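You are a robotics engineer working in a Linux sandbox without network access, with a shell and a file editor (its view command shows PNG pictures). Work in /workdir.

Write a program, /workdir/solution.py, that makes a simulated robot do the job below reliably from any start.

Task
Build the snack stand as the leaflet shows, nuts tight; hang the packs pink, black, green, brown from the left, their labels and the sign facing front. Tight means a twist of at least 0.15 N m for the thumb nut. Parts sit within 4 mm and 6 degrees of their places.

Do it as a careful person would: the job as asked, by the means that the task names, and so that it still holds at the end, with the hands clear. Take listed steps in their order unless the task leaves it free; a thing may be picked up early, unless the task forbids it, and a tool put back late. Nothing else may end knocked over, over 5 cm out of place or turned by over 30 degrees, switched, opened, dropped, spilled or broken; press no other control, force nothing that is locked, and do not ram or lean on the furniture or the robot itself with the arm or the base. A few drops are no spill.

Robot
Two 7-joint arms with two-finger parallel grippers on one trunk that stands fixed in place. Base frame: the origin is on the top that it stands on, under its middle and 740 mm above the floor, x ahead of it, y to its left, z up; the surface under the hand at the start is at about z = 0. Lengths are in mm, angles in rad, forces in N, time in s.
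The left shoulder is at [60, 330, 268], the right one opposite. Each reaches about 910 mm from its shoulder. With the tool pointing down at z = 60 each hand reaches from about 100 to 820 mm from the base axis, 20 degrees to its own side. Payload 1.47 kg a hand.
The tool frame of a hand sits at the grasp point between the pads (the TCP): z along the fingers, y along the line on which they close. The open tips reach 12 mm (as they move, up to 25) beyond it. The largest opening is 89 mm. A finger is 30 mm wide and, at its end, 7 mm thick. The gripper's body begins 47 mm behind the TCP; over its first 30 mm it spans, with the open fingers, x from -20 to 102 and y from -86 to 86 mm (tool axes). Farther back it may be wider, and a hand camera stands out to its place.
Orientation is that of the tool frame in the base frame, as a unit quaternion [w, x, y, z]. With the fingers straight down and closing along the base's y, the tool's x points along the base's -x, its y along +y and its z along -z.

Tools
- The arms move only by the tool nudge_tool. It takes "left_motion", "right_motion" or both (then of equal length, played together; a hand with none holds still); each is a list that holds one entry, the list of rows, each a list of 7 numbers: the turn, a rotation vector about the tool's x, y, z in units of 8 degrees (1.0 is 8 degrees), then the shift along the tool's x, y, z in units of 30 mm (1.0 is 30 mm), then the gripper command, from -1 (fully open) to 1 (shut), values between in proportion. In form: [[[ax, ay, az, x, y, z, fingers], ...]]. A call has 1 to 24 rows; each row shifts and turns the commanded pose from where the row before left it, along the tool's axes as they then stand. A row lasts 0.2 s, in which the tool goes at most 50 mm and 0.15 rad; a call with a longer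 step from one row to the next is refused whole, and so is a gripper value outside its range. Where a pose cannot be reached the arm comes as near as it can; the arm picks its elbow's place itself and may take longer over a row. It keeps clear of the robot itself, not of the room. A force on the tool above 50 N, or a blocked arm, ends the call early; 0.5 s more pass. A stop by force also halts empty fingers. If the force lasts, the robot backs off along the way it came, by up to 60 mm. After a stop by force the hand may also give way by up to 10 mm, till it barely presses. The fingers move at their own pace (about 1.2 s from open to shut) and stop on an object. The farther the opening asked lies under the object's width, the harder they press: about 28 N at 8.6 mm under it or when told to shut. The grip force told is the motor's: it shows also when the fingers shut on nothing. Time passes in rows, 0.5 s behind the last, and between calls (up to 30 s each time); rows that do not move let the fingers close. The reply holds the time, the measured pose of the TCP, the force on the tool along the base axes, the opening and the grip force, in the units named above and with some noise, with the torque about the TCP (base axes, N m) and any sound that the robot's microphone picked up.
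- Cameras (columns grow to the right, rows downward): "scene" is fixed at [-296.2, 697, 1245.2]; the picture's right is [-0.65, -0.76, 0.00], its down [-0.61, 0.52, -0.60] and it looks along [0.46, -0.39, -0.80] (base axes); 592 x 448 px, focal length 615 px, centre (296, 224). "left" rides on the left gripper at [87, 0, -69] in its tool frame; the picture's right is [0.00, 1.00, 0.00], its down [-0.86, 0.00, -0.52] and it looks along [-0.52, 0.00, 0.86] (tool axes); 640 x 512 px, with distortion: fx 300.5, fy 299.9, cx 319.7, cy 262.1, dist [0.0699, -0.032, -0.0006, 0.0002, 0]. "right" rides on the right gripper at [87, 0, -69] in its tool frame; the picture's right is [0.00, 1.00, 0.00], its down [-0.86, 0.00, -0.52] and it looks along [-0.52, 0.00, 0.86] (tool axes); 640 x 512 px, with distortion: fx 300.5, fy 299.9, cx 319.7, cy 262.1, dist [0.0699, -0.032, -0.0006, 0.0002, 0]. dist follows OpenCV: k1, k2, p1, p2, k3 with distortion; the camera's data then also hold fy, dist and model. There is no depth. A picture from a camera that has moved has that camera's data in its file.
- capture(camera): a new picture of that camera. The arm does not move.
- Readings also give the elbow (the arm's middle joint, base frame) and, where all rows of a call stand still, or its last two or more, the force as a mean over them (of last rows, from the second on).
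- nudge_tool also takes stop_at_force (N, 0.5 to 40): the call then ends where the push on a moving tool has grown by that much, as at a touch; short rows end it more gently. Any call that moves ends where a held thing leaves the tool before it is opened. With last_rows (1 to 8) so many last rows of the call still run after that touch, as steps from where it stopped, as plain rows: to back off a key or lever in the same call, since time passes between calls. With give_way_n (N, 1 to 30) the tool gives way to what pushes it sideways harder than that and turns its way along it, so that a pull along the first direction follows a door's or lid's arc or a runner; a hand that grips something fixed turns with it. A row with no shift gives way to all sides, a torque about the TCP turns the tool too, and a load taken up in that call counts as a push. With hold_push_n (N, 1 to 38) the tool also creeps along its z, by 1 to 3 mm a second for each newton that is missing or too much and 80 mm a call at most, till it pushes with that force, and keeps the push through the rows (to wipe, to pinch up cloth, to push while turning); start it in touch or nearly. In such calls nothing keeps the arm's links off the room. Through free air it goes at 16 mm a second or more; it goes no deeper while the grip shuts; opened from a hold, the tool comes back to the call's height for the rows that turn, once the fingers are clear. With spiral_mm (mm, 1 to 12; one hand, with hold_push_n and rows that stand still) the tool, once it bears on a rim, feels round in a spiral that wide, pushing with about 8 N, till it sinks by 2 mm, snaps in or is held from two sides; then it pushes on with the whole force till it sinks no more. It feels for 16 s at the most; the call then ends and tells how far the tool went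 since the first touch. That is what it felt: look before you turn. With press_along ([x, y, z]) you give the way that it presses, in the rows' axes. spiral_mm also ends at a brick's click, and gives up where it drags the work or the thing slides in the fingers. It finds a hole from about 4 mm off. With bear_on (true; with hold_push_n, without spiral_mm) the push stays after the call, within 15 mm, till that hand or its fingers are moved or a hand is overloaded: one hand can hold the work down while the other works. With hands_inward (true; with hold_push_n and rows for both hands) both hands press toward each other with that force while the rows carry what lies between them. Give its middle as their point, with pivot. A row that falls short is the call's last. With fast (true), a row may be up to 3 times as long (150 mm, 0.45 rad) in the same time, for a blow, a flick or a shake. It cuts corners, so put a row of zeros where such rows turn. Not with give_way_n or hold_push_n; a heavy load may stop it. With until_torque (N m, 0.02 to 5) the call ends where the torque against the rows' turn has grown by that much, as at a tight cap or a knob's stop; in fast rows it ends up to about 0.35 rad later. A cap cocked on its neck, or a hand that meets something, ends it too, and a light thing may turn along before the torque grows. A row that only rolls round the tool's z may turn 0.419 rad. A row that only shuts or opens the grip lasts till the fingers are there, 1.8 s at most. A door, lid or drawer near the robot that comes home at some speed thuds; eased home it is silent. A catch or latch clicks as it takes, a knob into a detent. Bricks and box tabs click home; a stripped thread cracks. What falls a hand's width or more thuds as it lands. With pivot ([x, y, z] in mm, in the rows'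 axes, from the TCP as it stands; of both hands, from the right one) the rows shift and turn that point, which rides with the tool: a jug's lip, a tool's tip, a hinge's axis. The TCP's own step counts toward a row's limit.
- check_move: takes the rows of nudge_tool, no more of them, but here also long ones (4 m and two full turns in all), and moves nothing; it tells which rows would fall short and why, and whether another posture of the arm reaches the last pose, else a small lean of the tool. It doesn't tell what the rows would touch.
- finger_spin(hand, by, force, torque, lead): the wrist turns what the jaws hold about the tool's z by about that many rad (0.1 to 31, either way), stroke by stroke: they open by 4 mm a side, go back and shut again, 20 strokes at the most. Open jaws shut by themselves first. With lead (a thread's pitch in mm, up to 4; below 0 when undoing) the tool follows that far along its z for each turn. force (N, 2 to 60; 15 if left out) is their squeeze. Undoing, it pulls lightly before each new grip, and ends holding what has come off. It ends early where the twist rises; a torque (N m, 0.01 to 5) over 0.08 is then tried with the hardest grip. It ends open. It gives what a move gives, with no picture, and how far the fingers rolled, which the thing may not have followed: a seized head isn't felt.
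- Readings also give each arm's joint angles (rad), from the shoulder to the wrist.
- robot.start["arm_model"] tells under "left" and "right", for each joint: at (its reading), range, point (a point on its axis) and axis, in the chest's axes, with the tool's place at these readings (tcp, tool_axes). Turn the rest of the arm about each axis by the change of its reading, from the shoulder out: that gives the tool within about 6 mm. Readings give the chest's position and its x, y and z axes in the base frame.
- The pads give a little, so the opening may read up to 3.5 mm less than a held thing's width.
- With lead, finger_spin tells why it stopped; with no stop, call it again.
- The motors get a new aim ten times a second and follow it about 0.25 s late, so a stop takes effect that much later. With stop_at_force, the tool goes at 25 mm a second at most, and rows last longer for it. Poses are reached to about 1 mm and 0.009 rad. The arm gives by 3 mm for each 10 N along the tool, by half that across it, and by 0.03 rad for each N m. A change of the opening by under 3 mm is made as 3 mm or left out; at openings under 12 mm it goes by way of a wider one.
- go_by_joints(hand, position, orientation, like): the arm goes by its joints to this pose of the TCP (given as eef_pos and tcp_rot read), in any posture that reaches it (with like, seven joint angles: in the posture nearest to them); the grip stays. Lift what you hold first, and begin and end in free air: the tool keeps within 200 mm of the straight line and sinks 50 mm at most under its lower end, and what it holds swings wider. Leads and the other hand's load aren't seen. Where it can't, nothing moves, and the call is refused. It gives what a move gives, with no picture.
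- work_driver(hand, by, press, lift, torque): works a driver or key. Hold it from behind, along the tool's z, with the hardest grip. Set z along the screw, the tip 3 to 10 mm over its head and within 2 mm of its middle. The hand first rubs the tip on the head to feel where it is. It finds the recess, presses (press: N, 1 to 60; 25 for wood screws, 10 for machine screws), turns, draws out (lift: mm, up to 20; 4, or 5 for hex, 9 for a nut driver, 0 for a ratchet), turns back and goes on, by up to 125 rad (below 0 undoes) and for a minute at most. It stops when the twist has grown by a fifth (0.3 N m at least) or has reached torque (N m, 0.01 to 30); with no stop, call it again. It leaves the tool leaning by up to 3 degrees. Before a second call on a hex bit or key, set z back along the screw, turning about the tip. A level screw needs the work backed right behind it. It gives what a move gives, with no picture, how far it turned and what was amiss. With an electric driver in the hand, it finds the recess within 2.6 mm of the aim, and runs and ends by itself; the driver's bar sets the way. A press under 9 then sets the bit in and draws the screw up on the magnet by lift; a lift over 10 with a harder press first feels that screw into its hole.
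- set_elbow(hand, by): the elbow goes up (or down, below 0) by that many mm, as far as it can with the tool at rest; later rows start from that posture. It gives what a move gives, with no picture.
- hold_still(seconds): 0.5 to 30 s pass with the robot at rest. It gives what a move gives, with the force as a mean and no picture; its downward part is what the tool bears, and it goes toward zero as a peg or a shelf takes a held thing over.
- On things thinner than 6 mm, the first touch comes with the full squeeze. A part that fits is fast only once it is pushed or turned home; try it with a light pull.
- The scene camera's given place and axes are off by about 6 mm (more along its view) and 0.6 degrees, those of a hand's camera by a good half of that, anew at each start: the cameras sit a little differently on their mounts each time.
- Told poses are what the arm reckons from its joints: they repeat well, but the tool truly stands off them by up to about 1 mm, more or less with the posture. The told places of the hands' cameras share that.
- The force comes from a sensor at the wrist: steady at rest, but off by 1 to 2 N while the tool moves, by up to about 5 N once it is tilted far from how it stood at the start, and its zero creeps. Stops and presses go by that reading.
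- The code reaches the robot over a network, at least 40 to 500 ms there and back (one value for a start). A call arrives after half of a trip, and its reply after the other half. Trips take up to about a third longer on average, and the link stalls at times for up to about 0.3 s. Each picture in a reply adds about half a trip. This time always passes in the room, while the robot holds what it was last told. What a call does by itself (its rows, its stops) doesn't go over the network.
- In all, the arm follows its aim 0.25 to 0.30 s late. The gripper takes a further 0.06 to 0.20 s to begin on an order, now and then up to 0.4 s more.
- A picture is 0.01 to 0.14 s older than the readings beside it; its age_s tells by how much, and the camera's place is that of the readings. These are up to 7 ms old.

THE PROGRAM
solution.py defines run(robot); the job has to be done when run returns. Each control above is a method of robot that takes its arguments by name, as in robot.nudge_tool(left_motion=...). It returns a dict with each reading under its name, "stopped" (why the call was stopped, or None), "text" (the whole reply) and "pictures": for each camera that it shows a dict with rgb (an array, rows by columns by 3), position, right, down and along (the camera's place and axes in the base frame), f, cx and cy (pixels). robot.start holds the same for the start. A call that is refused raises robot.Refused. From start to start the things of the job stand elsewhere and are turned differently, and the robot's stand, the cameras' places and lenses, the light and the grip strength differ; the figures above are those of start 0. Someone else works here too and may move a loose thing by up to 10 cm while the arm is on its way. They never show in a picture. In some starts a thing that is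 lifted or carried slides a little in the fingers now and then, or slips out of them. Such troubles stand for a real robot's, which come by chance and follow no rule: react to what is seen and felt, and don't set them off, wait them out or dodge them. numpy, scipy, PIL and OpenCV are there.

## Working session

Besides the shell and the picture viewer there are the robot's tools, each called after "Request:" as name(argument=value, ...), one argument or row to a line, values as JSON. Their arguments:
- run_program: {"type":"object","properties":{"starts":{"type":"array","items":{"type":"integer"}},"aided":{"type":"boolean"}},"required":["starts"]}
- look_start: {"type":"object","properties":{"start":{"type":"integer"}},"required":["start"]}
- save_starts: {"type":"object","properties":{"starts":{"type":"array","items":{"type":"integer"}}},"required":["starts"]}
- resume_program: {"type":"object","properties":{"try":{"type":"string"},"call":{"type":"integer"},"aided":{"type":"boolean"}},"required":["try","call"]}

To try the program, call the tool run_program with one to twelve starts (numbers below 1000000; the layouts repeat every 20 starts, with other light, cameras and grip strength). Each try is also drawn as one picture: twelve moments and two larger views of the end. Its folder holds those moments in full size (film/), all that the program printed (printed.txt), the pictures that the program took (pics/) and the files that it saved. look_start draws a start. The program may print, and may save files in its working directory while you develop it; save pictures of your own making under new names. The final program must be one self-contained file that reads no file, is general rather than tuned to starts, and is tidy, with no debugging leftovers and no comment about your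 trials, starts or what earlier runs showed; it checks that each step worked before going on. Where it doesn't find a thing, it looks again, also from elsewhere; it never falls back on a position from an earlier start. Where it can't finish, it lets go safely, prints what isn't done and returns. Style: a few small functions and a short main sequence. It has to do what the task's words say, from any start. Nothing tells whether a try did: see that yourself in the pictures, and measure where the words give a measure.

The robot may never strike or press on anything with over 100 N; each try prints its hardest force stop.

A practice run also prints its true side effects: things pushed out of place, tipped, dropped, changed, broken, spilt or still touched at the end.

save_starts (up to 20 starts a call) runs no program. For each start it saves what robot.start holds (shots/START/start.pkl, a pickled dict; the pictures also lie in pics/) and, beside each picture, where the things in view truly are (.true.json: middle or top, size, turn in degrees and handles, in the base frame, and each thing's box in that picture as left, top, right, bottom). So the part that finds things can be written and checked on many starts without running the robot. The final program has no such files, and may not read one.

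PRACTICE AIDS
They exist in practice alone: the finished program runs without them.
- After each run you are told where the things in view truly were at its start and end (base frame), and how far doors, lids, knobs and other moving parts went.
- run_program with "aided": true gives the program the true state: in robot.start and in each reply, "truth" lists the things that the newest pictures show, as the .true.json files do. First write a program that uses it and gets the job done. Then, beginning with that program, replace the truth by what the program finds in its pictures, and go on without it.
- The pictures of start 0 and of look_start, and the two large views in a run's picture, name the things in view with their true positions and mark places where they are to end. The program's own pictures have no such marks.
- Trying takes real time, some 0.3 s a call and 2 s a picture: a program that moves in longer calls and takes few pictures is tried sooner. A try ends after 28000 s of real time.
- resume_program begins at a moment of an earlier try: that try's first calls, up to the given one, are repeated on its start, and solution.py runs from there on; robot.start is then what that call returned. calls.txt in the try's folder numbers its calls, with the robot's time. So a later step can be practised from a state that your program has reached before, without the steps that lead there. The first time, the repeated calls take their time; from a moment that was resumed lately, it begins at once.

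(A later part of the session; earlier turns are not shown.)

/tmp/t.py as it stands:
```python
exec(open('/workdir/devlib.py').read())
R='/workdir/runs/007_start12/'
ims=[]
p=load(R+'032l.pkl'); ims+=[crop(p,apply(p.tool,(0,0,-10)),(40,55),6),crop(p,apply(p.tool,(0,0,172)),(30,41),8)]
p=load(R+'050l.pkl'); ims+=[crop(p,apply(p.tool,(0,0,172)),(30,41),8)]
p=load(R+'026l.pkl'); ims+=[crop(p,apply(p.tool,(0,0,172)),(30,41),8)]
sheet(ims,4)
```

```bash
cd /workdir && cat src/g_find.py src/h_hands.py src/i_job.py
```

```text
# ---------------------------------------------------------------- finding the parts

LEVEL = (15, 15, 0.03, 0.01, 0.01, 5)
STANDING = (2.5, 1.5, 0.3, 0.05, 0.5, 0.4)
AROUND = (-90, 90, 0, 180, -135, 135, -45, 45)
BOTH_WAYS = (np.eye(4), turn(Z, 180))
HOOK_LIES = [turn(Z, yaw) @ shift(z=height) @ lie @ shift(z=-15.3) for yaw in range(0, 360, 30) for lie, height in (
    (np.eye(4), 15.3), (turn(X, 90), 8.3), (turn(X, -90), 8.3), (turn(Y, 90), 7.3), (turn(X, 180), 15.3))]
OVERVIEWS = {"left": (((320, 170), 20), ((330, 280), 130), ((330, 290), -90)),
             "right": (((330, -60), 0), ((330, -280), -90), ((350, -220), 180))}


class Part(Thing):
    """A thing to look for: at which heights and how long its paint shows, and the ways in which it may lie there."""

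    def __init__(self, name, shape, heights=(), lengths=(0, 0), ways=(), slack=LEVEL, grasps=()):
        super().__init__(name, shape)
        self.heights, self.lengths, self.ways, self.slack = heights, lengths, ways, slack
        self.grasps, self.misses, self.fitted = grasps, [], False
        corners = np.vstack([solid.corners for solid in shape[0][1]])
        self.core = (corners.min(0) + corners.max(0)) / 2

    @property
    def middle(self):
        return apply(self.pose, self.core)

    def spots(self, pictures, share=0.52):
        return blobs(pictures, self.shape[0][0], self.heights, self.lengths, share)

    def spot(self, pictures, near=None):
        """Takes its pose from the pictures, if they show it (near that point), and tells whether they do."""
        for share in (0.52, 0.3):
            spots = [spot for spot in self.spots(pictures, share) if near is None or norm((spot[:3, 3] - near)[:2]) < 22]
            pose, score = best_fit(self, [spot @ way for spot in spots for way in self.ways], pictures, self.slack)
            note(self.name, "spot", len(spots), pose, score)
            if score > 0.55:
                self.rest = pose
                return True
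        return False

    def check(self, pictures, slack, about=np.eye(4)):
        """Refines its pose from the pictures, and tells whether they show it where it was."""
        pose, score = fit(self, self.rest, pictures, slack, about, (10, 6, 4, 2.5, 2))
        note(self.name, "check", pose, score, untwist(inv(self.rest) @ pose))
        if score > 0.45:
            self.rest = pose
        return score > 0.45


def look(arm, target, distance=230.0, lean=25.0, yaws=AROUND, count=2):
    """Pictures of the target from different sides."""
    taken = {}
    for yaw in yaws:
        if len(taken) < count and all(abs(wrap(yaw - other)) > 80 for other in taken) \
                and arm.travel(viewing(target, distance, yaw, lean)):
            taken[yaw] = arm.capture()
    return list(taken.values())


def park(arm):
    side = np.sign(arm.chain.points[0][1])
    if not arm.travel(pointing((160, 330 * side, 600), -120 * side)):
        raise Failed(f"the {arm.side} arm finds no free way back")


def overview(arm, turned=0.0):
    """Pictures of the arm's half of the table. The first ones also tell how the camera sits on the hand."""
    arm.grip(89)
    pictures = [picture for (x, y), yaw in OVERVIEWS[arm.side] for picture in look(
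        arm, (x, y, 0), 470, 0, yaw + turned + np.array([0, 30, -30, 60, -60]), 1)]
    if arm.mount is MOUNT and len(pictures) > 1:
        arm.grip(14)
        arm.mount = calibrate([pictures[-1], arm.capture()], pictures)
        arm.grip(89)
    park(arm)
    return pictures


# ---------------------------------------------------------------- taking, carrying and letting go

IN_HAND = (1.5, 0.4, 1.5, 0.6, 3, 0.6)
SPARE = 10.0


def grasp_at(point, width, yaw=0.0, pitch=0.0):
    """The tool pose that has the middle of its fingertips at the point, when the jaws are that far apart."""
    return pointing(point, yaw, pitch) @ shift(z=-tip_reach(width))


def pinches(height, face, width, yaws, pitches, spared=()):
    """Ways to pinch a part about a height on its z, by a face (half width, half height): cost, width and the tool's pose."""
    patch = np.array(list(itertools.product(np.linspace(-face[0], face[0], 9), [0], np.linspace(-face[1], face[1], 9))))
    found = []
    for pitch, aside, depth in itertools.product(pitches, range(-12, 13, 3), np.arange(-4.5, 10, 1.5)):
        pad = pointing((0, 0, 0), 0, pitch) @ shift(aside, 0, depth)
        x, _, z = apply(inv(pad), patch).T
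        share = np.mean((np.abs(x) < 14) & (z < 0))
        if share > 0.25 and all(abs(x) > 19 or z > 3 for x, _, z in (apply(inv(pad), (0, 0, up - height)) for up in spared)):
            found += [(1 / share + abs(aside) / 10, width, flat(height * Z, yaw) @ pad @ shift(z=-tip_reach(width))) for yaw in yaws]
    return found


def leaning(tools):
    """For each tool pose, a cost for its lean; infinite where that is too much."""
    lean = np.degrees(np.arccos(np.clip(-tools[:, 2, 2], -1, 1)))
    return np.where((lean < 57) & (np.abs(tools[:, 2, 1]) < 0.55), lean / 12, np.inf)


def crowding(room, part, tools, widths):
    """For each tool pose at a part, a cost for its lean and the open hand's lack of room; infinite where it won't do."""
    others, costs = [thing for thing in room if thing is not part and thing.name != "clutter"], leaning(tools)
    hands = {width: hand_balls(width + SPARE) for width in set(widths)}
    balls = np.array([placed(tool, hands[width]) for tool, width in zip(tools, widths)])
    for height in (-0.5, 5, 12, 25, 45, 70):
        left = np.isfinite(costs)
        if left.any():
            gaps = clearance(others, balls[left] + (0, 0, height, 0)).min(1)
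            costs[left] += np.where(gaps > 0.9, 0.1 * np.maximum(0, 5 - gaps) ** 2 * (height > 0), np.inf)
    return costs


def approach(pose):
    """The poses by which a hand comes to a grasp: high over it, just short of it, and there."""
    return shift(z=max(45, 98 - pose[2, 3])) @ pose, shift(z=25) @ pose, pose


def plan_grasp(arm, part, goals, skew=0.0):
    """A good grasp with which the arm can bring the part to one of the goals: the grasp, its width and that goal.

    With skew the hand comes turned by so many degrees, and the jaws set the part square."""
    def reaches(tool):
        key = tuple(np.round(tool[:3] / (0.1, 0.1, 0.1, 200)).flat)
        if key not in known:
            known[key] = len(arm.choices(approach(tool)[0], approach(tool)[1:])) > 0
        return known[key]

    costs, widths, grasps = map(np.array, zip(*part.grasps))
    tools, known = part.rest @ grasps @ turn(Z, skew), {}
    costs += sum(6 * (np.einsum("nij,ij->n", tools[:, :3, :3], missed[:3, :3]) > 2.5) for missed in part.misses)
    order = np.argsort(costs + leaning(tools))[:np.isfinite(leaning(tools)).sum()]
    for batch in (order[first:first + 300] for first in range(0, len(order), 300)):
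        totals = costs[batch] + crowding(arm.room, part, tools[batch], widths[batch])
        for k in filter(lambda k: reaches(tools[k]), batch[np.argsort(totals)[:np.isfinite(totals).sum()]]):
            ends = crowding(arm.room, part, np.array(goals) @ grasps[k], [widths[k]] * len(goals))
            for j in np.argsort(ends, kind="stable")[:np.isfinite(ends).sum()]:
                if reaches(goals[j] @ grasps[k]):
                    return grasps[k], widths[k], goals[j]
    return None


def take(part, grasps, width, opening, slack, later=()):
    """Grips the part with each hand at its grasp (in the part's frame). Tells whether the hands have it."""
    seen = {}
    for arm, grasp in grasps.items():
        arm.grip(opening)
        high, *rest = approach(part.pose @ grasp)
        if not arm.travel(high, rest + [part.pose @ change @ grasp for change in later]):
            raise Failed(f"the {arm.side} hand can't reach the {part.name}")
    for arm, grasp in grasps.items():
        if not part.check([arm.capture()], slack, frame(part.rest[:3, :3].T, part.core)):
            return False
        seen[arm] = approach(part.pose @ grasp)
    stopped = any(move({arm: poses[k] for arm, poses in seen.items()}, step, stop_at_force=6) for k, step in ((1, 5), (2, 3)))
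    if not stopped:
        play({arm: [(arm.aim, 0)] for arm in grasps})
        if all(-3.6 < arm.width - width < 2 for arm in grasps):
            part.grips = {arm: inv(grasp) for arm, grasp in grasps.items()}
            return True
        play({arm: [(arm.aim, opening)] for arm in grasps})
    for k in (1, 0):
        move({arm: poses[k] for arm, poses in seen.items()})
    return False


def carry(part, goal, step=20.0, **options):
    """Moves the hands that hold the part so that it goes straight to the goal."""
    start = part.pose
    way = between(start, goal, stages(start, goal, step, step / 5))
    return play({arm: [(pose @ inv(start) @ arm.aim, arm.asked) for pose in way] for arm in part.grips}, **options)


def actual(part, arm=None):
    """Where a held part is, by the measured place of (one of) its hands."""
    arm = arm or next(iter(part.grips))
    return arm.here @ part.grips[arm]


def regard(arm, part):
    """Measures how the part sits in the hand, also where it has slid. Gives the picture."""
    picture, about, held = arm.capture(), inv(part.grips[arm]), actual(part, arm)
    pose, score = fit(part, held, [picture], IN_HAND, about, (5, 3, 2, 2))
    note(part.name, "in hand", pose, score, untwist(inv(held @ about) @ pose @ about))
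    if score < 0.6:
        slid = [held @ about @ twist((x, 0, z, 0, angle, 0)) @ inv(about)
                for x in (-5, 0, 5) for z in (-4, 0, 4, 8) for angle in (-12, 0, 12)]
        other, better = best_fit(part, slid, [picture], 2 * np.array(IN_HAND), about)
        note(part.name, "slid?", other, better, untwist(inv(held @ about) @ other @ about))
        pose = other if better > score + 0.1 else pose
    part.grips[arm] = inv(arm.here) @ pose
    return picture


def lower(part, goal, force):
    """Lowers a held part to the goal, or till it bears with that force. Tells how far over the goal it then is."""
    end = shift(z=-0.55 * force) @ goal
    carry(part, end, max(1.0, norm((end - part.pose)[:3, 3]) / 23), stop_at_force=force)
    return actual(part)[2, 3] - goal[2, 3]


def enter(part, goals, depth, over=2.0):
    """Tries one goal after the other, each that deep in an opening, till the part goes in. Gives the one that worked."""
    for goal in goals:
        if part.pose[2, 3] > goal[2, 3] + depth + over + 8:
            carry(part, shift(z=part.pose[2, 3] - goal[2, 3]) @ goal)
        carry(part, shift(z=depth + over) @ goal)
        left = lower(part, goal, 3.5)
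        note("enter", left)
        if left < depth / 2:
            return goal
        carry(part, shift(z=goal[2, 3] + depth + over - part.pose[2, 3]) @ part.pose)
    raise Failed(f"the {part.name} doesn't go in")


def let_go(part, opening, away=60 * Z):
    """Opens the hands that hold the part and draws them away."""
    hands, part.rest, part.grips = list(part.grips), actual(part), {}
    play({arm: [(arm.aim, opening)] for arm in hands})
    move({arm: frame(at=away) @ arm.aim for arm in hands}, 12)


def dither(step, rings=2):
    """Small level shifts to try in turn, the first being none."""
    return [shift()] + [shift(*(step * ring * np.array([np.cos(angle), np.sin(angle)])))
                        for ring in range(1, rings + 1) for angle in np.arange(6 * ring) * np.pi / 3 / ring]


# ---------------------------------------------------------------- the job

NUT_GRASPS = pinches(6, (3.5, 5.5), 25.6, range(0, 360, 20), range(-36, 37, 12))
HOOK_GRASPS = (pinches(24, (7, 6.5), 16.6, (0, 180), range(-135, 136, 15))
               + pinches(23, (8, 7.5), 14.6, (90, -90), range(-135, 136, 15), [7.9]))


class Job:
    """The two arms and all that stands around them."""

    def __init__(self, robot):
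        self.base = Part("base", BASE, [20], (380, 470), BOTH_WAYS)
        self.board = Part("parts board", BOARD, [4], (240, 320), [way @ turn(Z, 90) @ shift(112) for way in BOTH_WAYS])
        self.rail = Part("rail", RAIL, [30], (360, 470), [way @ shift(z=14) for way in BOTH_WAYS])
        self.sign = Part("sign", SIGN, [85], (250, 440), [shift(z=5)], (15, 15, 0.5, 0.5, 3, 5))
        self.leaflet = Part("leaflet", LEAFLET, [10], (400, 650), [shift(x, y, 6) @ turn(Y, 30) for x in (-95, -70)
                                                                   for y in (-60, -40, -20, 0)], (20, 20, 1, 1, 2, 3))
        self.posts = [Part("post", POST) for _ in SOCKETS]
        self.nuts = [Part("thumb nut", NUT, [12], (16, 40), [shift(z=2)], (6, 6, 3, 8, 8, 1), NUT_GRASPS) for _ in HOLES]
        self.hooks = [Part("hook", HOOK, [10, 20, 30], (8, 60), [shift(z=2 + 3 * (lie[2, 2] > 0.5)) @ lie for lie in HOOK_LIES], (8, 8, 8, 15, 15, 15), HOOK_GRASPS) for _ in NOTCHES]
        self.packs = [Part(paint + " pack", pack_shape(paint), [143], (55, 100), [shift(z=136.5)], (8, 8, 1, 1, 1, 8))
                      for paint in ("pink", "black", "green", "brown")]
        self.side_wall = Thing("side wall", [(None, [box(-500, 900, -400, 0, 0, 1200)])], shift(y=-520))
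        self.clutter = Thing("clutter", [(None, [box(130, 680, -700, 700, -300, 0)])], shift(z=215))
        self.walls = Thing("walls", WALLS, np.eye(4))
        self.room = [self.walls, self.side_wall, self.clutter, self.base, self.board, self.rail, self.sign,
                     self.leaflet, *self.posts, *self.nuts, *self.hooks, *self.packs]
        self.decoys, reading = [], dict(robot.start)
        self.left, self.right = (Arm(robot, side, reading, self.room) for side in ("left", "right"))
        self.left.other, self.right.other = self.right, self.left


def survey(job):
    """Finds the large things."""
    job.leaflet.rest = flat((480, 330, 0)) @ turn(Y, 30)
    job.pictures = overview(job.left) + overview(job.right)
    for part in (job.base, job.board, job.rail, job.sign, job.leaflet):
        if not part.spot(job.pictures):
            raise Failed(f"the {part.name} is not to be seen")
    for post, stand in zip(job.posts, POST_STANDS):
        post.rest = job.board.rest @ stand
    for kind in (job.nuts, job.hooks):
        round_up(job, kind, job.pictures)
    find_packs(job)
    job.clutter.rest = shift(z=58)


def find_packs(job):
    spots = [spot[:3, 3] for pack in job.packs for spot in pack.spots(job.pictures[3:]) if spot[1, 3] < job.base.rest[1, 3] - 230]
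    middle = np.mean(spots, 0) + 130 * Z
    job.side_wall.rest = shift(y=min(-520, middle[1] - 200))
    pictures = look(job.right, middle, 280, 40, (180, 0, 150, 30, -150, -30))
    for pack in job.packs:
        if not pack.spot(pictures):
            raise Failed(f"the {pack.name} is not to be seen")
    park(job.right)


def set_post(job, post, place):
    arm = job.left
    pictures = look(arm, apply(post.rest, (0, 0, 170)), 200, 25, (-90, 0, 90))
    post.check(pictures, (2, 2, 0.5, 1, 1, 0.1))
    if not take(post, {arm: grasp_at((0, 0, 143), 16)}, 16, 40, (1, 1, 0.3, 0.5, 0.5, 0.1)):
        raise Failed("the post was missed")
    carry(post, shift(z=70) @ post.pose, 8)
    socket = Part("socket", SOCKET)
    socket.rest = job.base.rest @ place
    for yaw in (0, -40, 40, -80, 80):
        poses = [flat(socket.rest[:3, 3] + height * Z, yaw) @ inv(post.grips[arm]) for height in (40, 4, -30)]
        if arm.travel(poses[0], poses[1:], upright=True):
            break
    carry(post, frame(post.pose[:3, :3], socket.rest[:3, 3] + 12 * Z))
    socket.check([regard(arm, post)], (3, 3, 0.1, 0.1, 0.1, 0.1))
    goal = flat(socket.rest[:3, 3], yaw_of(post.pose))
    goal = enter(post, [offset @ shift(z=-7) @ goal for offset in dither(0.8)], 7)
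    note("home", lower(post, shift(z=-23) @ goal, 8))
    let_go(post, 30)
    post.rest = flat(socket.rest[:3, 3] - 30 * Z)


def spanning(left, right, at, y):
    """The upright pose whose y runs from the right point to the left one, and that has that y of its own at a point."""
    along = unit(left - right)
    back = unit(np.cross(along, Z))
    return frame(np.c_[back, along, np.cross(back, along)], at - y * along)


def set_rail(job):
    rail, hands = job.rail, (job.left, job.right)
    seat = job.base.rest @ shift(22.5, 0, 178)
    aside, raised = seat @ shift(32, 0, 25), shift(z=195) @ rail.rest
    grasps = {arm: grasp_at((0, 95 * side, 16.5), 6, -90 * side) for arm, side in zip(hands, (1, -1))}
    if not take(rail, grasps, 5.8, 14, (3, 3, 0.5, 0.3, 1, 1), [inv(rail.rest) @ pose for pose in (raised, aside)]):
        raise Failed("the rail was missed")
    carry(rail, shift(z=15) @ rail.pose, 4)
    carry(rail, shift(z=180) @ rail.pose)
    carry(rail, aside)
    studs = []
    for arm, post, hole in zip(hands, job.posts, HOLES):
        post.check([regard(arm, rail)], (1.5, 1.5, 0.2, 0.7, 0.7, 0.1), shift(z=15))
        studs.append(apply(post.rest, (0, 0, 193)) - (actual(rail, arm) @ hole)[:3, 3])
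    left, right = ((actual(rail) @ hole)[:3, 3] + way * (1, 1, 0) for hole, way in zip(HOLES, studs))
    left[2] = right[2] = seat[2, 3] + 21
    note("studs", left, right, norm(left - right))
    carry(rail, spanning(left, right + 9 * Z, left + 4 * Z, 190))
    goal = enter(rail, [offset @ spanning(left, right + 9 * Z, left - 7 * Z, 190) for offset in dither(1.2)], 7)
    left = (goal @ HOLES[0])[:3, 3] - 9 * Z
    goal = enter(rail, [spanning(left, end, end, -190) for end in (apply(offset, right - 7 * Z) for offset in dither(1.2))], 7)
    note("home", lower(rail, flat(np.r_[goal[:2, 3], seat[2, 3]], yaw_of(goal)), 8))
    let_go(rail, 24)
    rail.rest = flat(np.r_[(left + right)[:2] / 2, seat[2, 3]], yaw_of(goal))
```

```bash
cd /workdir && cat src/j_small.py src/zdev.py exp.py solution.py devlib.py lg v.py; cat tmp/t.py; ls runs | tail -30
```

```text
# ---------------------------------------------------------------- nuts and hooks

def settle(job, part):
    """Sets a small part down on what lies right under it: pictures tell its height less well than its place."""
    gaps = []
    for ground in (job.walls, job.board, job.base):
        points, (low, high) = apply(inv(ground.rest) @ part.rest, part.balls()[:, None, :3]), ground.bounds.swapaxes(0, 1)
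        gaps += list((points - high)[((points > low) & (points < high))[..., :2].all(-1), 2])
    part.rest = shift(z=-min((gap for gap in gaps if abs(gap) < 3.8), default=0)) @ part.rest


def round_up(job, kind, pictures):
    """Gives the loose parts of one kind the likeliest places at which the pictures show such a thing."""
    loose, model, found, places = [part for part in kind if not part.fitted], kind[0], [], []
    for spot in model.spots(pictures, 0.3):
        pose, score = best_fit(model, [spot @ way for way in model.ways], pictures, model.slack)
        if score > 0.2 and -8 < apply(pose, model.core)[2] < 70:
            found.append((score - 0.25 * sum(norm((spot[:3, 3] - decoy)[:2]) < 15 for decoy in job.decoys), pose))
    for score, pose in sorted(found, key=lambda entry: -entry[0]):
        if all(norm(apply(pose, model.core) - apply(other, model.core)) > 13 for other in places):
            places.append(pose)
            note("round up", apply(pose, model.core).round(), score)
    for part, place in itertools.zip_longest(loose, places[:len(loose)]):
        part.rest = place


def inspect(job, part):
    """Measures a loose small part and its neighbours from close by. Where it isn't to be seen, looks for it anew."""
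    for attempt in range(6):
        if part.rest is not None:
            pictures = look(job.left, part.middle, yaws=np.array(AROUND) + 25 * attempt, count=3)
            if part.spot(pictures, part.middle):
                for other in job.nuts + job.hooks:
                    if other is part or other.rest is not None and not other.fitted \
                            and norm(other.middle - part.middle) < 100 and other.spot(pictures, other.middle):
                        settle(job, other)
                return
            job.decoys.append(part.middle)
        pictures = overview(job.left, 40 * attempt) + (overview(job.right, 40 * attempt) if attempt > 1 else [])
        for kind in (job.nuts, job.hooks):
            round_up(job, kind, pictures)
    raise Failed(f"a {part.name} is not to be found")


def offer(arm, part, goal):
    """Carries a part to just beside its goal, where the camera sees both. Gives the picture."""
    tool = goal @ inv(part.grips[arm])
    beside = frame(at=35 * Z - 25 * unit(tool[:3, 0] * (1, 1, 0))) @ tool
    if not arm.travel(beside, (shift(z=30) @ tool, tool)):
        raise Failed(f"there is no free way for the {part.name}")
    return regard(arm, part)


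def fetch(job, part, seats, lies):
    """Takes a small part so that it can go to one of the seats, and gives that seat.

    Where no grasp does, the part is first set on the posts' block, upright if possible, and taken anew."""
    arm, stops = job.left, [job.board.rest @ shift(z=36) @ lie for lie in lies]
    aims = (seats, [stop for stop in stops if stop[2, 2] > 0.9], [stop for stop in stops if stop[1, 2] > 0.8])
    for _ in range(4):
        inspect(job, part)
        for skew, goals in itertools.product((0, 7, -7, 14, -14), filter(len, aims)):
            if plan := plan_grasp(arm, part, goals, skew):
                break
        else:
            part.misses.append(part.rest)
            raise Failed(f"there is no room to grasp the {part.name}")
        grasp, width, goal = plan
        note("plan", [goals is a for a in aims], skew, width, part.rest @ grasp, goal @ grasp)
        if not take(part, {arm: grasp @ turn(Z, skew)}, width, width + SPARE, (2, 2, 0.1, 1, 1, 3)):
            part.misses.append(part.rest @ grasp)
            raise Failed(f"the {part.name} was missed")
        part.grips[arm] = inv(grasp)
        carry(part, shift(z=24) @ part.pose, 4)
        arm.move(shift(z=max(30, 115 - arm.aim[2, 3])) @ arm.aim)
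        if goals is seats:
            return goal
        offer(arm, part, goal)
        carry(part, shift(z=8) @ goal)
        lower(part, goal, 2.5)
        let_go(part, width + SPARE)
    raise Failed(f"the {part.name} can't be turned as needed")


def verify(arm, part, seat, slack):
    """Looks whether a part that the hand has just left sits at its seat."""
    part.rest = seat
    seen = part.check([arm.capture()], slack)
    off = untwist(inv(seat) @ part.rest)
    if not seen or norm(off[:3]) > 3 or norm(off[3:]) > 6:
        raise Failed(f"the {part.name} doesn't sit as it should")


def set_nut(job, nut, post):
    """Sets a nut on a post's stud, down to where the thread begins."""
    arm = job.left
    seat = fetch(job, nut, [post.rest @ shift(z=186) @ turn(Z, yaw) for yaw in range(0, 360, 20)], [np.eye(4)])
    place = inv(post.rest) @ seat
    post.check([offer(arm, nut, seat)], (1.5, 1.5, 0.1, 0.7, 0.7, 0.1), shift(z=15))
    seat = flat((post.rest @ place)[:3, 3], yaw_of(seat))
    enter(nut, [offset @ seat for offset in dither(0.9)], 7, 4)
    let_go(nut, 36)
    verify(arm, nut, seat, (1, 1, 3, 2, 2, 0.1))
    nut.fitted = True


def tighten(job, arm, nut, hole):
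    """Runs a nut down in short strokes, for the rail leaves the fingers little room, and tightens it.

    Each stroke presses down, so that the loose post doesn't turn along."""
    def tool(angle, press=0.0):
        return shift(z=-press) @ start @ turn(Z, angle)

    plate = job.rail.rest @ hole @ shift(z=8)
    grasp = grasp_at(np.r_[nut.rest[:2, 3], plate[2, 3] + 5], 26, yaw_of(plate) - 90 * np.sign(hole[1, 3]) + 23)
    if not take(nut, {arm: inv(nut.rest) @ grasp}, 25.6, 34, (2, 2, 0.3, 0.1, 0.1, 0.1), [turn(Z, -46)]):
        raise Failed("a nut on its stud was missed")
    nut.grips, start, most = {}, arm.aim, 0.0
    stroke = [(tool(0), 0), (tool(0, 4), 0), (tool(23, 4), 0), (tool(46, 4), 0),
              (tool(46), 0), (tool(46), 33), (tool(23), 33), (tool(0), 33)]
    for _ in range(25):
        if play({arm: 3 * stroke}, until_torque=0.12):
            arm.grip(33)
            arm.move(start)
            zero = arm.torque[2]
            play({arm: stroke[:2]})
            for angle in range(4, 46, 4):
                arm.move(tool(angle, 4))
                if (most := max(most, arm.torque[2] - zero)) > 0.28:
                    break
            arm.move(shift(z=4) @ arm.aim)
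            arm.grip(33)
            arm.move(start)
            if most > 0.2:
                break
    arm.move(shift(z=60) @ start, 12)
    note("twist", most)
    verify(arm, nut, flat(np.r_[nut.rest[:2, 3], plate[2, 3]]), (1.5, 1.5, 3, 1, 1, 0.1))
    if most <= 0.2:
        raise Failed("a nut doesn't get tight")


def set_hook(job, hook, notch):
    """Sets a hook into a notch of the rail."""
    arm = job.left
    job.rail.check([offer(arm, hook, fetch(job, hook, [job.rail.rest @ notch], HOOK_LIES))], STANDING)
    seat = job.rail.rest @ notch
    enter(hook, [offset @ seat for offset in dither(2.2)], 5, 24)
    let_go(hook, 24)
    verify(arm, hook, seat, (1.5, 2, 2, 3, 3, 3))
    hook.fitted = True
# development wrappers: logging + picture dumps + checkpoints
import pickle,builtins,time,os,traceback
np.set_printoptions(precision=3,suppress=True,linewidth=200)
_log=open('log.txt','w')
def log(*a,**k): builtins.print(*a,**k,file=_log,flush=True)
def print(*a): log('PRINT',*a); builtins.print(*a)
def show(T): return f"{T[:3,3].round(1)} y{yaw_of(T):.1f} z{T[:3,2].round(3)[:2]}"
def note(*a): log('    *',*[show(x) if np.shape(x)==(4,4) else round(float(x),2) if isinstance(x,(float,np.floating)) else x for x in a])
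_N=[0]
_call=Arm.call
def call(self,control,**kw):
    _N[0]+=1
    try: s=_call(self,control,**kw)
    except self.robot.Refused as e:
        _N[0]-=1; log('   REFUSED',control,np.round(kw.get('position',[]),0),np.round(kw.get('like',[]),2),str(e)[:300]); raise
    o={k:v for k,v in kw.items() if k not in('left_motion','right_motion','position','orientation','like','hand')}
    r=self.reading; _TRUTH.append((_N[0],r.get('truth')))
    extra=[l for l in r['text'].split('\n') if not l.startswith(('t:','left_','right_','chest','left joints','right joints','stopped'))]
    for a in [self]+[self.other]*(self.other.side+'_motion' in kw):
        T=a.pose; n=len(kw.get(a.side+'_motion',[[]])[0])
        log(f"  #{_N[0]} {a.side[0]} {control[:5]}{n or ''} t{r['t']} p{T[:3,3].round(1)} y{yaw_of(T@DOWN):.1f} z{T[:3,2].round(3)[:2]} w{a.width}/{r[a.side+'_gripper_force']:.0f} F{a.force} M{a.torque}",(str(a.joints.round(1))+('' if np.abs(a.joints-kw['like']).max()<0.15 else ' UNLIKE '+str(np.round(kw['like'],1)))) if control[:2]=='go' else '',o or '',(s or '')[:170],' | '.join(extra)[:300])
    return s
Arm.call=call
_TRUTH=[]
_cap=Arm.capture
class _Spy:
    def __init__(s,robot): s.robot=robot
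    def capture(s,**k): s.r=s.robot.capture(**k); return s.r
def capture(self,name=None):
    _N[0]+=1
    robot=self.robot; self.robot=spy=_Spy(robot); p=_cap(self); self.robot=robot
    r=dict(spy.r); data=dict(r['pictures'][self.side]); r['pictures']={self.side:data}; p.truth=r.get('truth')
    r['side']=self.side; r['reading']={k:v for k,v in self.reading.items() if k not in('pictures','text','truth','arm_model')}; r['mount']=self.mount; r['aim']=self.aim
    r['things']=[(t.name,t.pose,{a.side:g for a,g in t.grips.items()}) for t in self.room]; r['other']=(self.other.pose,self.other.width)
    name=name or '%03d%s'%(_N[0],self.side[0]); p.name=name
    cv2.imwrite(name+'.png',data['rgb'][...,::-1]); data['rgb']=None
    pickle.dump(r,open(name+'.pkl','wb')); log(f'  #{_N[0]} picture',name)
    return p
Arm.capture=capture
def checkpoint(job,name):
    log(f'== {name} after call {_N[0]} t{job.left.reading["t"]} cpu{time.process_time():.0f}')
    pickle.dump(dict(n=_N[0],things=[(t.rest,{a.side:g for a,g in t.grips.items()}) for t in job.room],arms={a.side:(a.aim,a.asked,a.mount) for a in(job.left,job.right)},model=job.left.reading['arm_model'],fitted=[getattr(t,'fitted',None) for t in job.room],reading={k:v for k,v in job.left.reading.items() if k not in('pictures','truth')},
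        pictures=[getattr(p,'name',None) for p in getattr(job,'pictures',[])],dir=getattr(job,'picdir',os.getcwd())),open(f'state_{name}.pkl','wb'))
def restore(robot,run,name):
    s=pickle.load(open(f'/workdir/runs/{run}/state_{name}.pkl','rb'))
    class R: start={**s['reading'],**robot.start}
    job=Job(R); _N[0]=s['n']
    for a in(job.left,job.right): a.robot=robot; a.aim,a.asked,a.mount=s['arms'][a.side]
    for t,(rest,g) in zip(job.room,s['things']): t.rest=rest; t.grips={getattr(job,k):v for k,v in g.items()}
    for t,f in zip(job.room,s.get('fitted',())): t.fitted=f
    return job
def tr(job,*names):
    T=job.left.reading.get('truth') or []
    log('TRUE',[(t['name'][:5],t['centre'],t['yaw'],t.get('tilt')) for t in T if any(n in t['name'] for n in names)])
def run(robot):
    job=Job(robot)
    survey(job); checkpoint(job,'survey')
    for post,place in zip(job.posts,SOCKETS): set_post(job,post,place)
    checkpoint(job,'posts')
    set_rail(job); checkpoint(job,'rail')
    park(job.right)
    for nut,post in zip(job.nuts,job.posts): set_nut(job,nut,post)
    checkpoint(job,'nuts')
    tighten(job,job.left,job.nuts[0],HOLES[0]); park(job.left)
    tighten(job,job.right,job.nuts[1],HOLES[1]); park(job.right)
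    checkpoint(job,'tight')
    for k,(hook,notch) in enumerate(zip(job.hooks,NOTCHES)): set_hook(job,hook,notch); checkpoint(job,f'hook{k}')
import glob
for f in sorted(glob.glob('/workdir/src/[a-y]_*.py'))+['/workdir/src/zdev.py','/workdir/exp.py']: exec(compile(open(f).read(),f,'exec'))
_run=run
def run(robot):
    try: _run(robot)
    except Exception as e:
        log(traceback.format_exc()); builtins.print('CRASH',repr(e)[:200])
import pickle,glob,sys,json,os,time
for f in sorted(glob.glob('/workdir/src/[a-y]_*.py')): exec(compile(open(f).read(),f,'exec'))
np.set_printoptions(precision=2,suppress=True,linewidth=170)
def load(f,mount=None):
    r=pickle.load(open(f,'rb')); s=r['side']; d=r['pictures'][s]
    if d['rgb'] is None: d['rgb']=cv2.imread(f[:-4]+'.png')[...,::-1]
    p=Picture(d,r['reading'][s+'_eef_pos'],r['reading'][s+'_grip_width'],r.get('mount',MOUNT) if mount is None else mount); p.r=r; p.name=f; return p
def truth(st):
    th={}
    for c in ['scene','left','right']:
        for t in json.load(open(f'/workdir/shots/{st%20}/pics/000_{c}.true.json'))['things']: th[(t['name'],tuple(t['centre']))]=t
    return list(th.values())
SET=sorted(glob.glob('/workdir/runs/012_start*'))
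def rtruth(run,name): return sorted([t for t in json.load(open(run+'/truth.json')) if name in t['name']],key=lambda t:t['centre'][1])
def surveypics(run,s):
    m=load(run+('/posts_0.pkl' if s=='l' else '/endr_0.pkl')).r['mount']
    return [load(f'{run}/{s}{k}.pkl',m) for k in range(3)]
def crop(p,at,half,sc,dots=(),img=None):
    c=p.pixels(np.array(at,float)); h=np.broadcast_to(half,2); M=np.array([[-sc,0,sc*(c[0]+h[0])],[0,-sc,sc*(c[1]+h[1])]])
    im=cv2.warpAffine(p.rgb if img is None else img,M,(int(2*h[0]*sc),int(2*h[1]*sc)),flags=cv2.INTER_CUBIC)
    for pts,col in dots:
        if len(pts):
            for u,v in p.pixels(pts)@M[:,:2].T+M[:,2]: cv2.circle(im,(int(u*4),int(v*4)),4,col,-1,cv2.LINE_AA,2)
    return im
def sheet(ims,cols,out='/workdir/tmp/a.png'):
    h=max(i.shape[0] for i in ims); w=max(i.shape[1] for i in ims); W=np.zeros((h*((len(ims)+cols-1)//cols),w*cols,3),np.uint8)
    for k,i in enumerate(ims): W[k//cols*h:k//cols*h+i.shape[0],k%cols*w:k%cols*w+i.shape[1]]=i if i.ndim==3 else i[...,None]
    cv2.imwrite(out,W[...,::-1])
def over(p,thing,pose,at,half,sc,spacing=2.5):
    shape=thing if isinstance(thing,Thing) else Thing("x",thing)
    return crop(p,apply(pose,at),half,sc,[(apply(pose,pts),(0,255,255) if k%2==0 else (0,255,0)) for k,(paint,pts,n) in enumerate(visible_outline(shape,pose,p,spacing))])
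def tpose(t,z=0): return flat((*t['centre'][:2],z),t['yaw']+90)
def show(T): return f"{T[:3,3].round(1)} yaw {yaw_of(T):.1f} z{T[:3,2].round(3)[:2]}"
def note(*a): pass
class _R: start=pickle.load(open('/workdir/shots/0/start.pkl','rb'))
def loadj(run,n,job=None):
    """picture number n of a run with the job's state at that time"""
    f=glob.glob(f'/workdir/runs/{run}/{n:03d}?.pkl')[0]; p=load(f); r=p.r; job=job or Job(_R)
    for t,(name,pose,g) in zip(job.room,r['things']): t.rest=pose; t.grips={}; t.g=g
    p.screens+=[(t,t.rest,t.solids) for t in job.room if t.rest is not None and t.shape[0][0]]+[(None,r['other'][0],finger_solids(r['other'][1]))]
    p.here=frame(r['aim'][:3,:3],p.tool[:3,3]); p.job=job
    return p
def verbose():
    global note
    def note(*a): print('    *',*[show(x) if np.shape(x)==(4,4) else round(float(x),2) if isinstance(x,(float,np.floating)) else x for x in a])
def layout(st,rng=None):
    """a Job whose things stand as in the saved start, with posts and rail already built"""
    class R: start=pickle.load(open(f'/workdir/shots/{st}/start.pkl','rb'))
    job=Job(R); T=truth(st); g=lambda n:[t for t in T if n in t['name']]
    job.base.rest=tpose(g('stand base')[0]); 
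    ps=g('post'); job.board.rest=flat(np.mean([p['centre'] for p in ps],0)*(1,1,0),wrap(2*(ps[0]['yaw']+90))/2)
    job.sign.rest=tpose(g('stand sign')[0],5); job.clutter.rest=shift(z=58)
    job.leaflet.rest=flat((job.board.rest[0,3]+60,job.board.rest[1,3]+20,6))@turn(Y,30)
    for p,S in zip(job.posts,SOCKETS): p.rest=job.base.rest@S@shift(z=-30)
    job.rail.rest=job.base.rest@shift(22.5,0,178)
    for p,n in zip(job.packs,('pink','spiral','green','chocolate')):
        if g(n): p.rest=tpose(g(n)[0],136.5); p.rest=flat(p.rest[:3,3],wrap(2*yaw_of(p.rest))/2)
    job.side_wall.rest=shift(y=min(-520,np.mean([p.rest[1,3] for p in job.packs if p.rest is not None])-200))
    for p,t in zip(job.nuts,g('nut')): p.rest=flat(t['centre'])@shift(z=-6)
    for p,t in zip(job.hooks,g('hook')):
        z=t['centre'][2]; lie=np.eye(4) if t['tilt']<45 else turn(Y,90) if z>25 else turn(X,90*(1 if rng is None else rng.choice([-1,1])))
        yaw=t['yaw']+90 if rng is None or z in(26,27) else rng.uniform(0,360)
        p.rest=flat(t['centre'],yaw)@lie@shift(22,0,-15.3)
    for a in (job.left,job.right):
        side=np.sign(a.chain.points[0][1]); P=pointing((160,330*side,600),-120*side); q=a.chain.postures(P); q=q[np.abs(q[:,2]).argmin()]
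        a.reading[a.side+'_joint angles']=q
    return job
#!/bin/bash
# lg run [from-pattern] [lines] : compact log view
f=$(ls -d /workdir/runs/$1* | tail -1)/log.txt
if [ -n "$2" ]; then sed -n "/$2/,\$p" $f; else cat $f; fi | head -${3:-400} | sed -E 's/\[ +/[/g; s/ +\]/]/g; s/ +/ /g; s/ M\[-?0\.[0-9]* -?0\.[0-9]* -?0\.[0-9]*\] \[/ [/; s/the force on the tool changed by as much.*/F/; s/\{.stop_at_force.: ([0-9.]+)\}/saf\1/' | cut -c1-${W:-190}
import sys
from PIL import Image
# usage: v.py out scale cols file[:x0,y0,x1,y1] ...   (hand pictures are turned upright unless name ends with !)
out,sc,cols=sys.argv[1],float(sys.argv[2]),int(sys.argv[3])
ims=[]
for a in sys.argv[4:]:
    rot=not a.endswith('!'); a=a.rstrip('!')
    f,*c=a.split(':'); im=Image.open(f).convert('RGB')
    if rot: im=im.rotate(180)
    if c: im=im.crop(tuple(map(int,c[0].split(','))))
    ims.append(im.resize((int(im.width*sc),int(im.height*sc)),Image.LANCZOS))
w=max(i.width for i in ims);h=max(i.height for i in ims)
W=Image.new('RGB',(w*min(cols,len(ims)),h*((len(ims)+cols-1)//cols)))
for k,i in enumerate(ims): W.paste(i,((k%cols)*w,(k//cols)*h))
W.save(out)
from devlib import *
def lean(T): return round(np.degrees(np.arccos(np.clip(-T[2,2],-1,1))))
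rng=np.random.default_rng(1); real=pickle.load(open('tmp/hookposes.pkl','rb'))
for st in range(int(sys.argv[1]),20,2):
    job=layout(st,rng); out=[]; t0=time.time()
    block=[job.board.rest@shift(z=36)@lie for lie in HOOK_LIES]
    for p in job.hooks:
        c=apply(p.rest,(-22,0,15.3)); p.real=False
        for r in real.get(st,[]):
            if norm(apply(r,(-22,0,15.3))-c)<8: p.rest=r; p.real=True
        if not p.real and not 25<c[2]<28:
            for k in range(100):
                if clearance([job.board,job.base],placed(shift(z=4)@p.rest,p.balls())).min()>0.5: break
                p.rest=frame(at=c)@turn(Z,rng.uniform(0,360))@frame(at=-c)@p.rest
        if st==9 and 12<c[2]<14: p.rest=flat(c,-109)@turn(X,90)@shift(22,0,-15.3)
        settle(job,p)
    for p in job.nuts:
        if p.rest is None: continue
        settle(job,p)
        r=plan_grasp(job.left,p,[job.posts[1].rest@shift(z=186)@turn(Z,y) for y in range(0,360,20)])
        out.append(f'N{r and lean(p.rest@r[0])}'); p.rest=None
    for p,N in zip(job.hooks,NOTCHES):
        o=f"| z{p.rest[2,3]:.0f}{'r'*p.real},{p.rest[2,2]:.0f},{p.rest[2,0]:.0f}"; keep=p.rest
        for n in range(4):
            for skew,(k,goals) in itertools.product((0,7,-7,14,-14),zip('dUL',([job.rail.rest@N],[g for g in block if g[2,2]>0.9],[g for g in block if g[1,2]>0.8]))):
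                r=plan_grasp(job.left,p,goals,skew)
                if r: break
            if skew: k=k if k=='d' else k+str(skew)
            o+=' '+k+(f"{lean(p.rest@r[0])}/{lean(r[2]@r[0])}c{[g[0] for g in p.grasps if np.allclose(g[2],r[0])][0]:.1f}" if r else 'NONE')
            if not r or k=='d': break
            p.rest=r[2]
        p.rest=keep; out.append(o)
    print(st,*out,f'{time.time()-t0:.0f}s',flush=True)
012_start100
012_start101
012_start102
012_start103
012_start104
012_start109
012_start114
012_start117
013_start14
014_start112
015_start112
016_start112
017_start112
018_start112
019_start112
020_start112
021_start112
022_start112
023_start112
024_start112
025_start112
026_start112
027_start112
028_start112
029_start120
029_start124
029_start125
029_start129
029_start130
029_start133
```

View /workdir/start0/pics/000_scene.png

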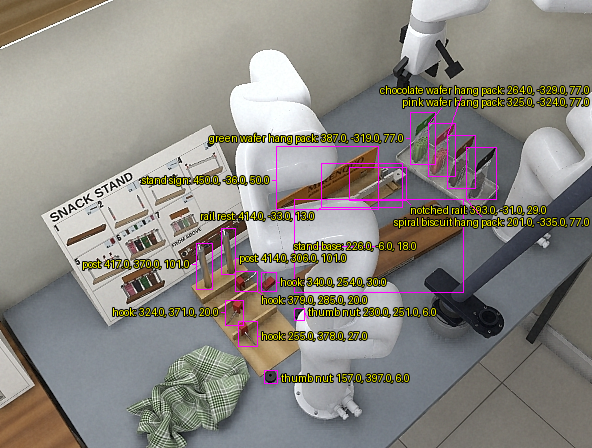

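```bash
cd /workdir && ls runs/029_start124 runs/029_start124/film | head -80; W=220 ./lg 029_start124 | tail -22
```

```text
runs/029_start124:
003l.pkl
003l.png
005l.pkl
005l.png
007l.pkl
007l.png
009l.pkl
009l.png
014r.pkl
014r.png
016r.pkl
016r.png
018r.pkl
018r.png
020r.pkl
020r.png
024r.pkl
024r.png
026r.pkl
026r.png
calls.txt
film
film.png
log.txt
pics
printed.txt
solution.py
state_survey.pkl

runs/029_start124/film:
00_0s.png
01_7s.png
02_12s.png
03_17s.png
04_22s.png
05_29s.png
06_29s.png
07_35s.png
08_54s.png
09_61s.png
10_68s.png
11_68s.png
 #30 r go_by t65.6 p[159.8 -329.9 599.5] y120.0 z[-0.001 -0.002] w88.8/0 F[-0.2 -0.2 0.2] [-0.3 -0.7 0.1 1.3 0.1 2.5 0.9] 
== survey after call 30 t65.6 cpu18
 #31 l go_by t67.7 p[469.3 290.8 542.2] y-90.7 z[-0.012 -0.147] w88.8/0 F[0.4 -0.2 -0.2] [0.1 0.1 -0.1 1. 0.2 2.1 1.6] stopped (left hand): the arm was blocked; the commanded pose is now the measured one the left wrist l
Traceback (most recent call last):
 File "solution.py", line 5, in run
 try: _run(robot)
 ~~~~^^^^^^^
 File "/workdir/exp.py", line 7, in run
 for post,place in zip(job.posts,SOCKETS): set_post(job,post,place)
 ~~~~~~~~^^^^^^^^^^^^^^^^
 File "/workdir/src/i_job.py", line 63, in set_post
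 pictures = look(arm, apply(post.rest, (0, 0, 170)), 200, 25, (-90, 0, 90))
 File "/workdir/src/g_find.py", line 57, in look
 and arm.travel(viewing(target, distance, yaw, lean)):
 ~~~~~~~~~~^^^^^^^^^^^^^^^^^^^^^^^^^^^^^^^^^^^^^^
 File "/workdir/src/d_arm.py", line 164, in travel
 self.swing(leg)
 ~~~~~~~~~~^^^^^
 File "/workdir/src/d_arm.py", line 152, in swing
 raise Failed(f"the {self.side} arm was stopped on its way: {stopped}")
<run_path>.Failed: the left arm was stopped on its way: stopped (left hand): the arm was blocked; the commanded pose is now the measured one
```

```bash
cd /workdir && grep "#31" runs/029_start124/log.txt; tail -5 runs/029_start124/calls.txt | cut -c1-900; cat runs/029_start124/printed.txt | tail -20; python3 v.py tmp/a.png 1 2 runs/029_start124/film/09_61s.png! runs/029_start124/film/11_68s.png!
```

```text
  #31 l go_by t67.7 p[469.3 290.8 542.2] y-90.7 z[-0.012 -0.147] w88.8/0 F[ 0.4 -0.2 -0.2] M[0.02 0.06 0.  ] [ 0.1  0.1 -0.1  1.   0.2  2.1  1.6]  stopped (left hand): the arm was blocked; the commanded pose is now the measured one the left wrist leant on something, up to 101 N | stops so far: 1
27 60.6 s go_by_joints
28 62.0 s go_by_joints
29 64.0 s go_by_joints
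30 65.6 s go_by_joints
31 67.7 s go_by_joints
CRASH Failed('the left arm was stopped on its way: stopped (left hand): the arm was blocked; the commanded pose is now the measured one')
```

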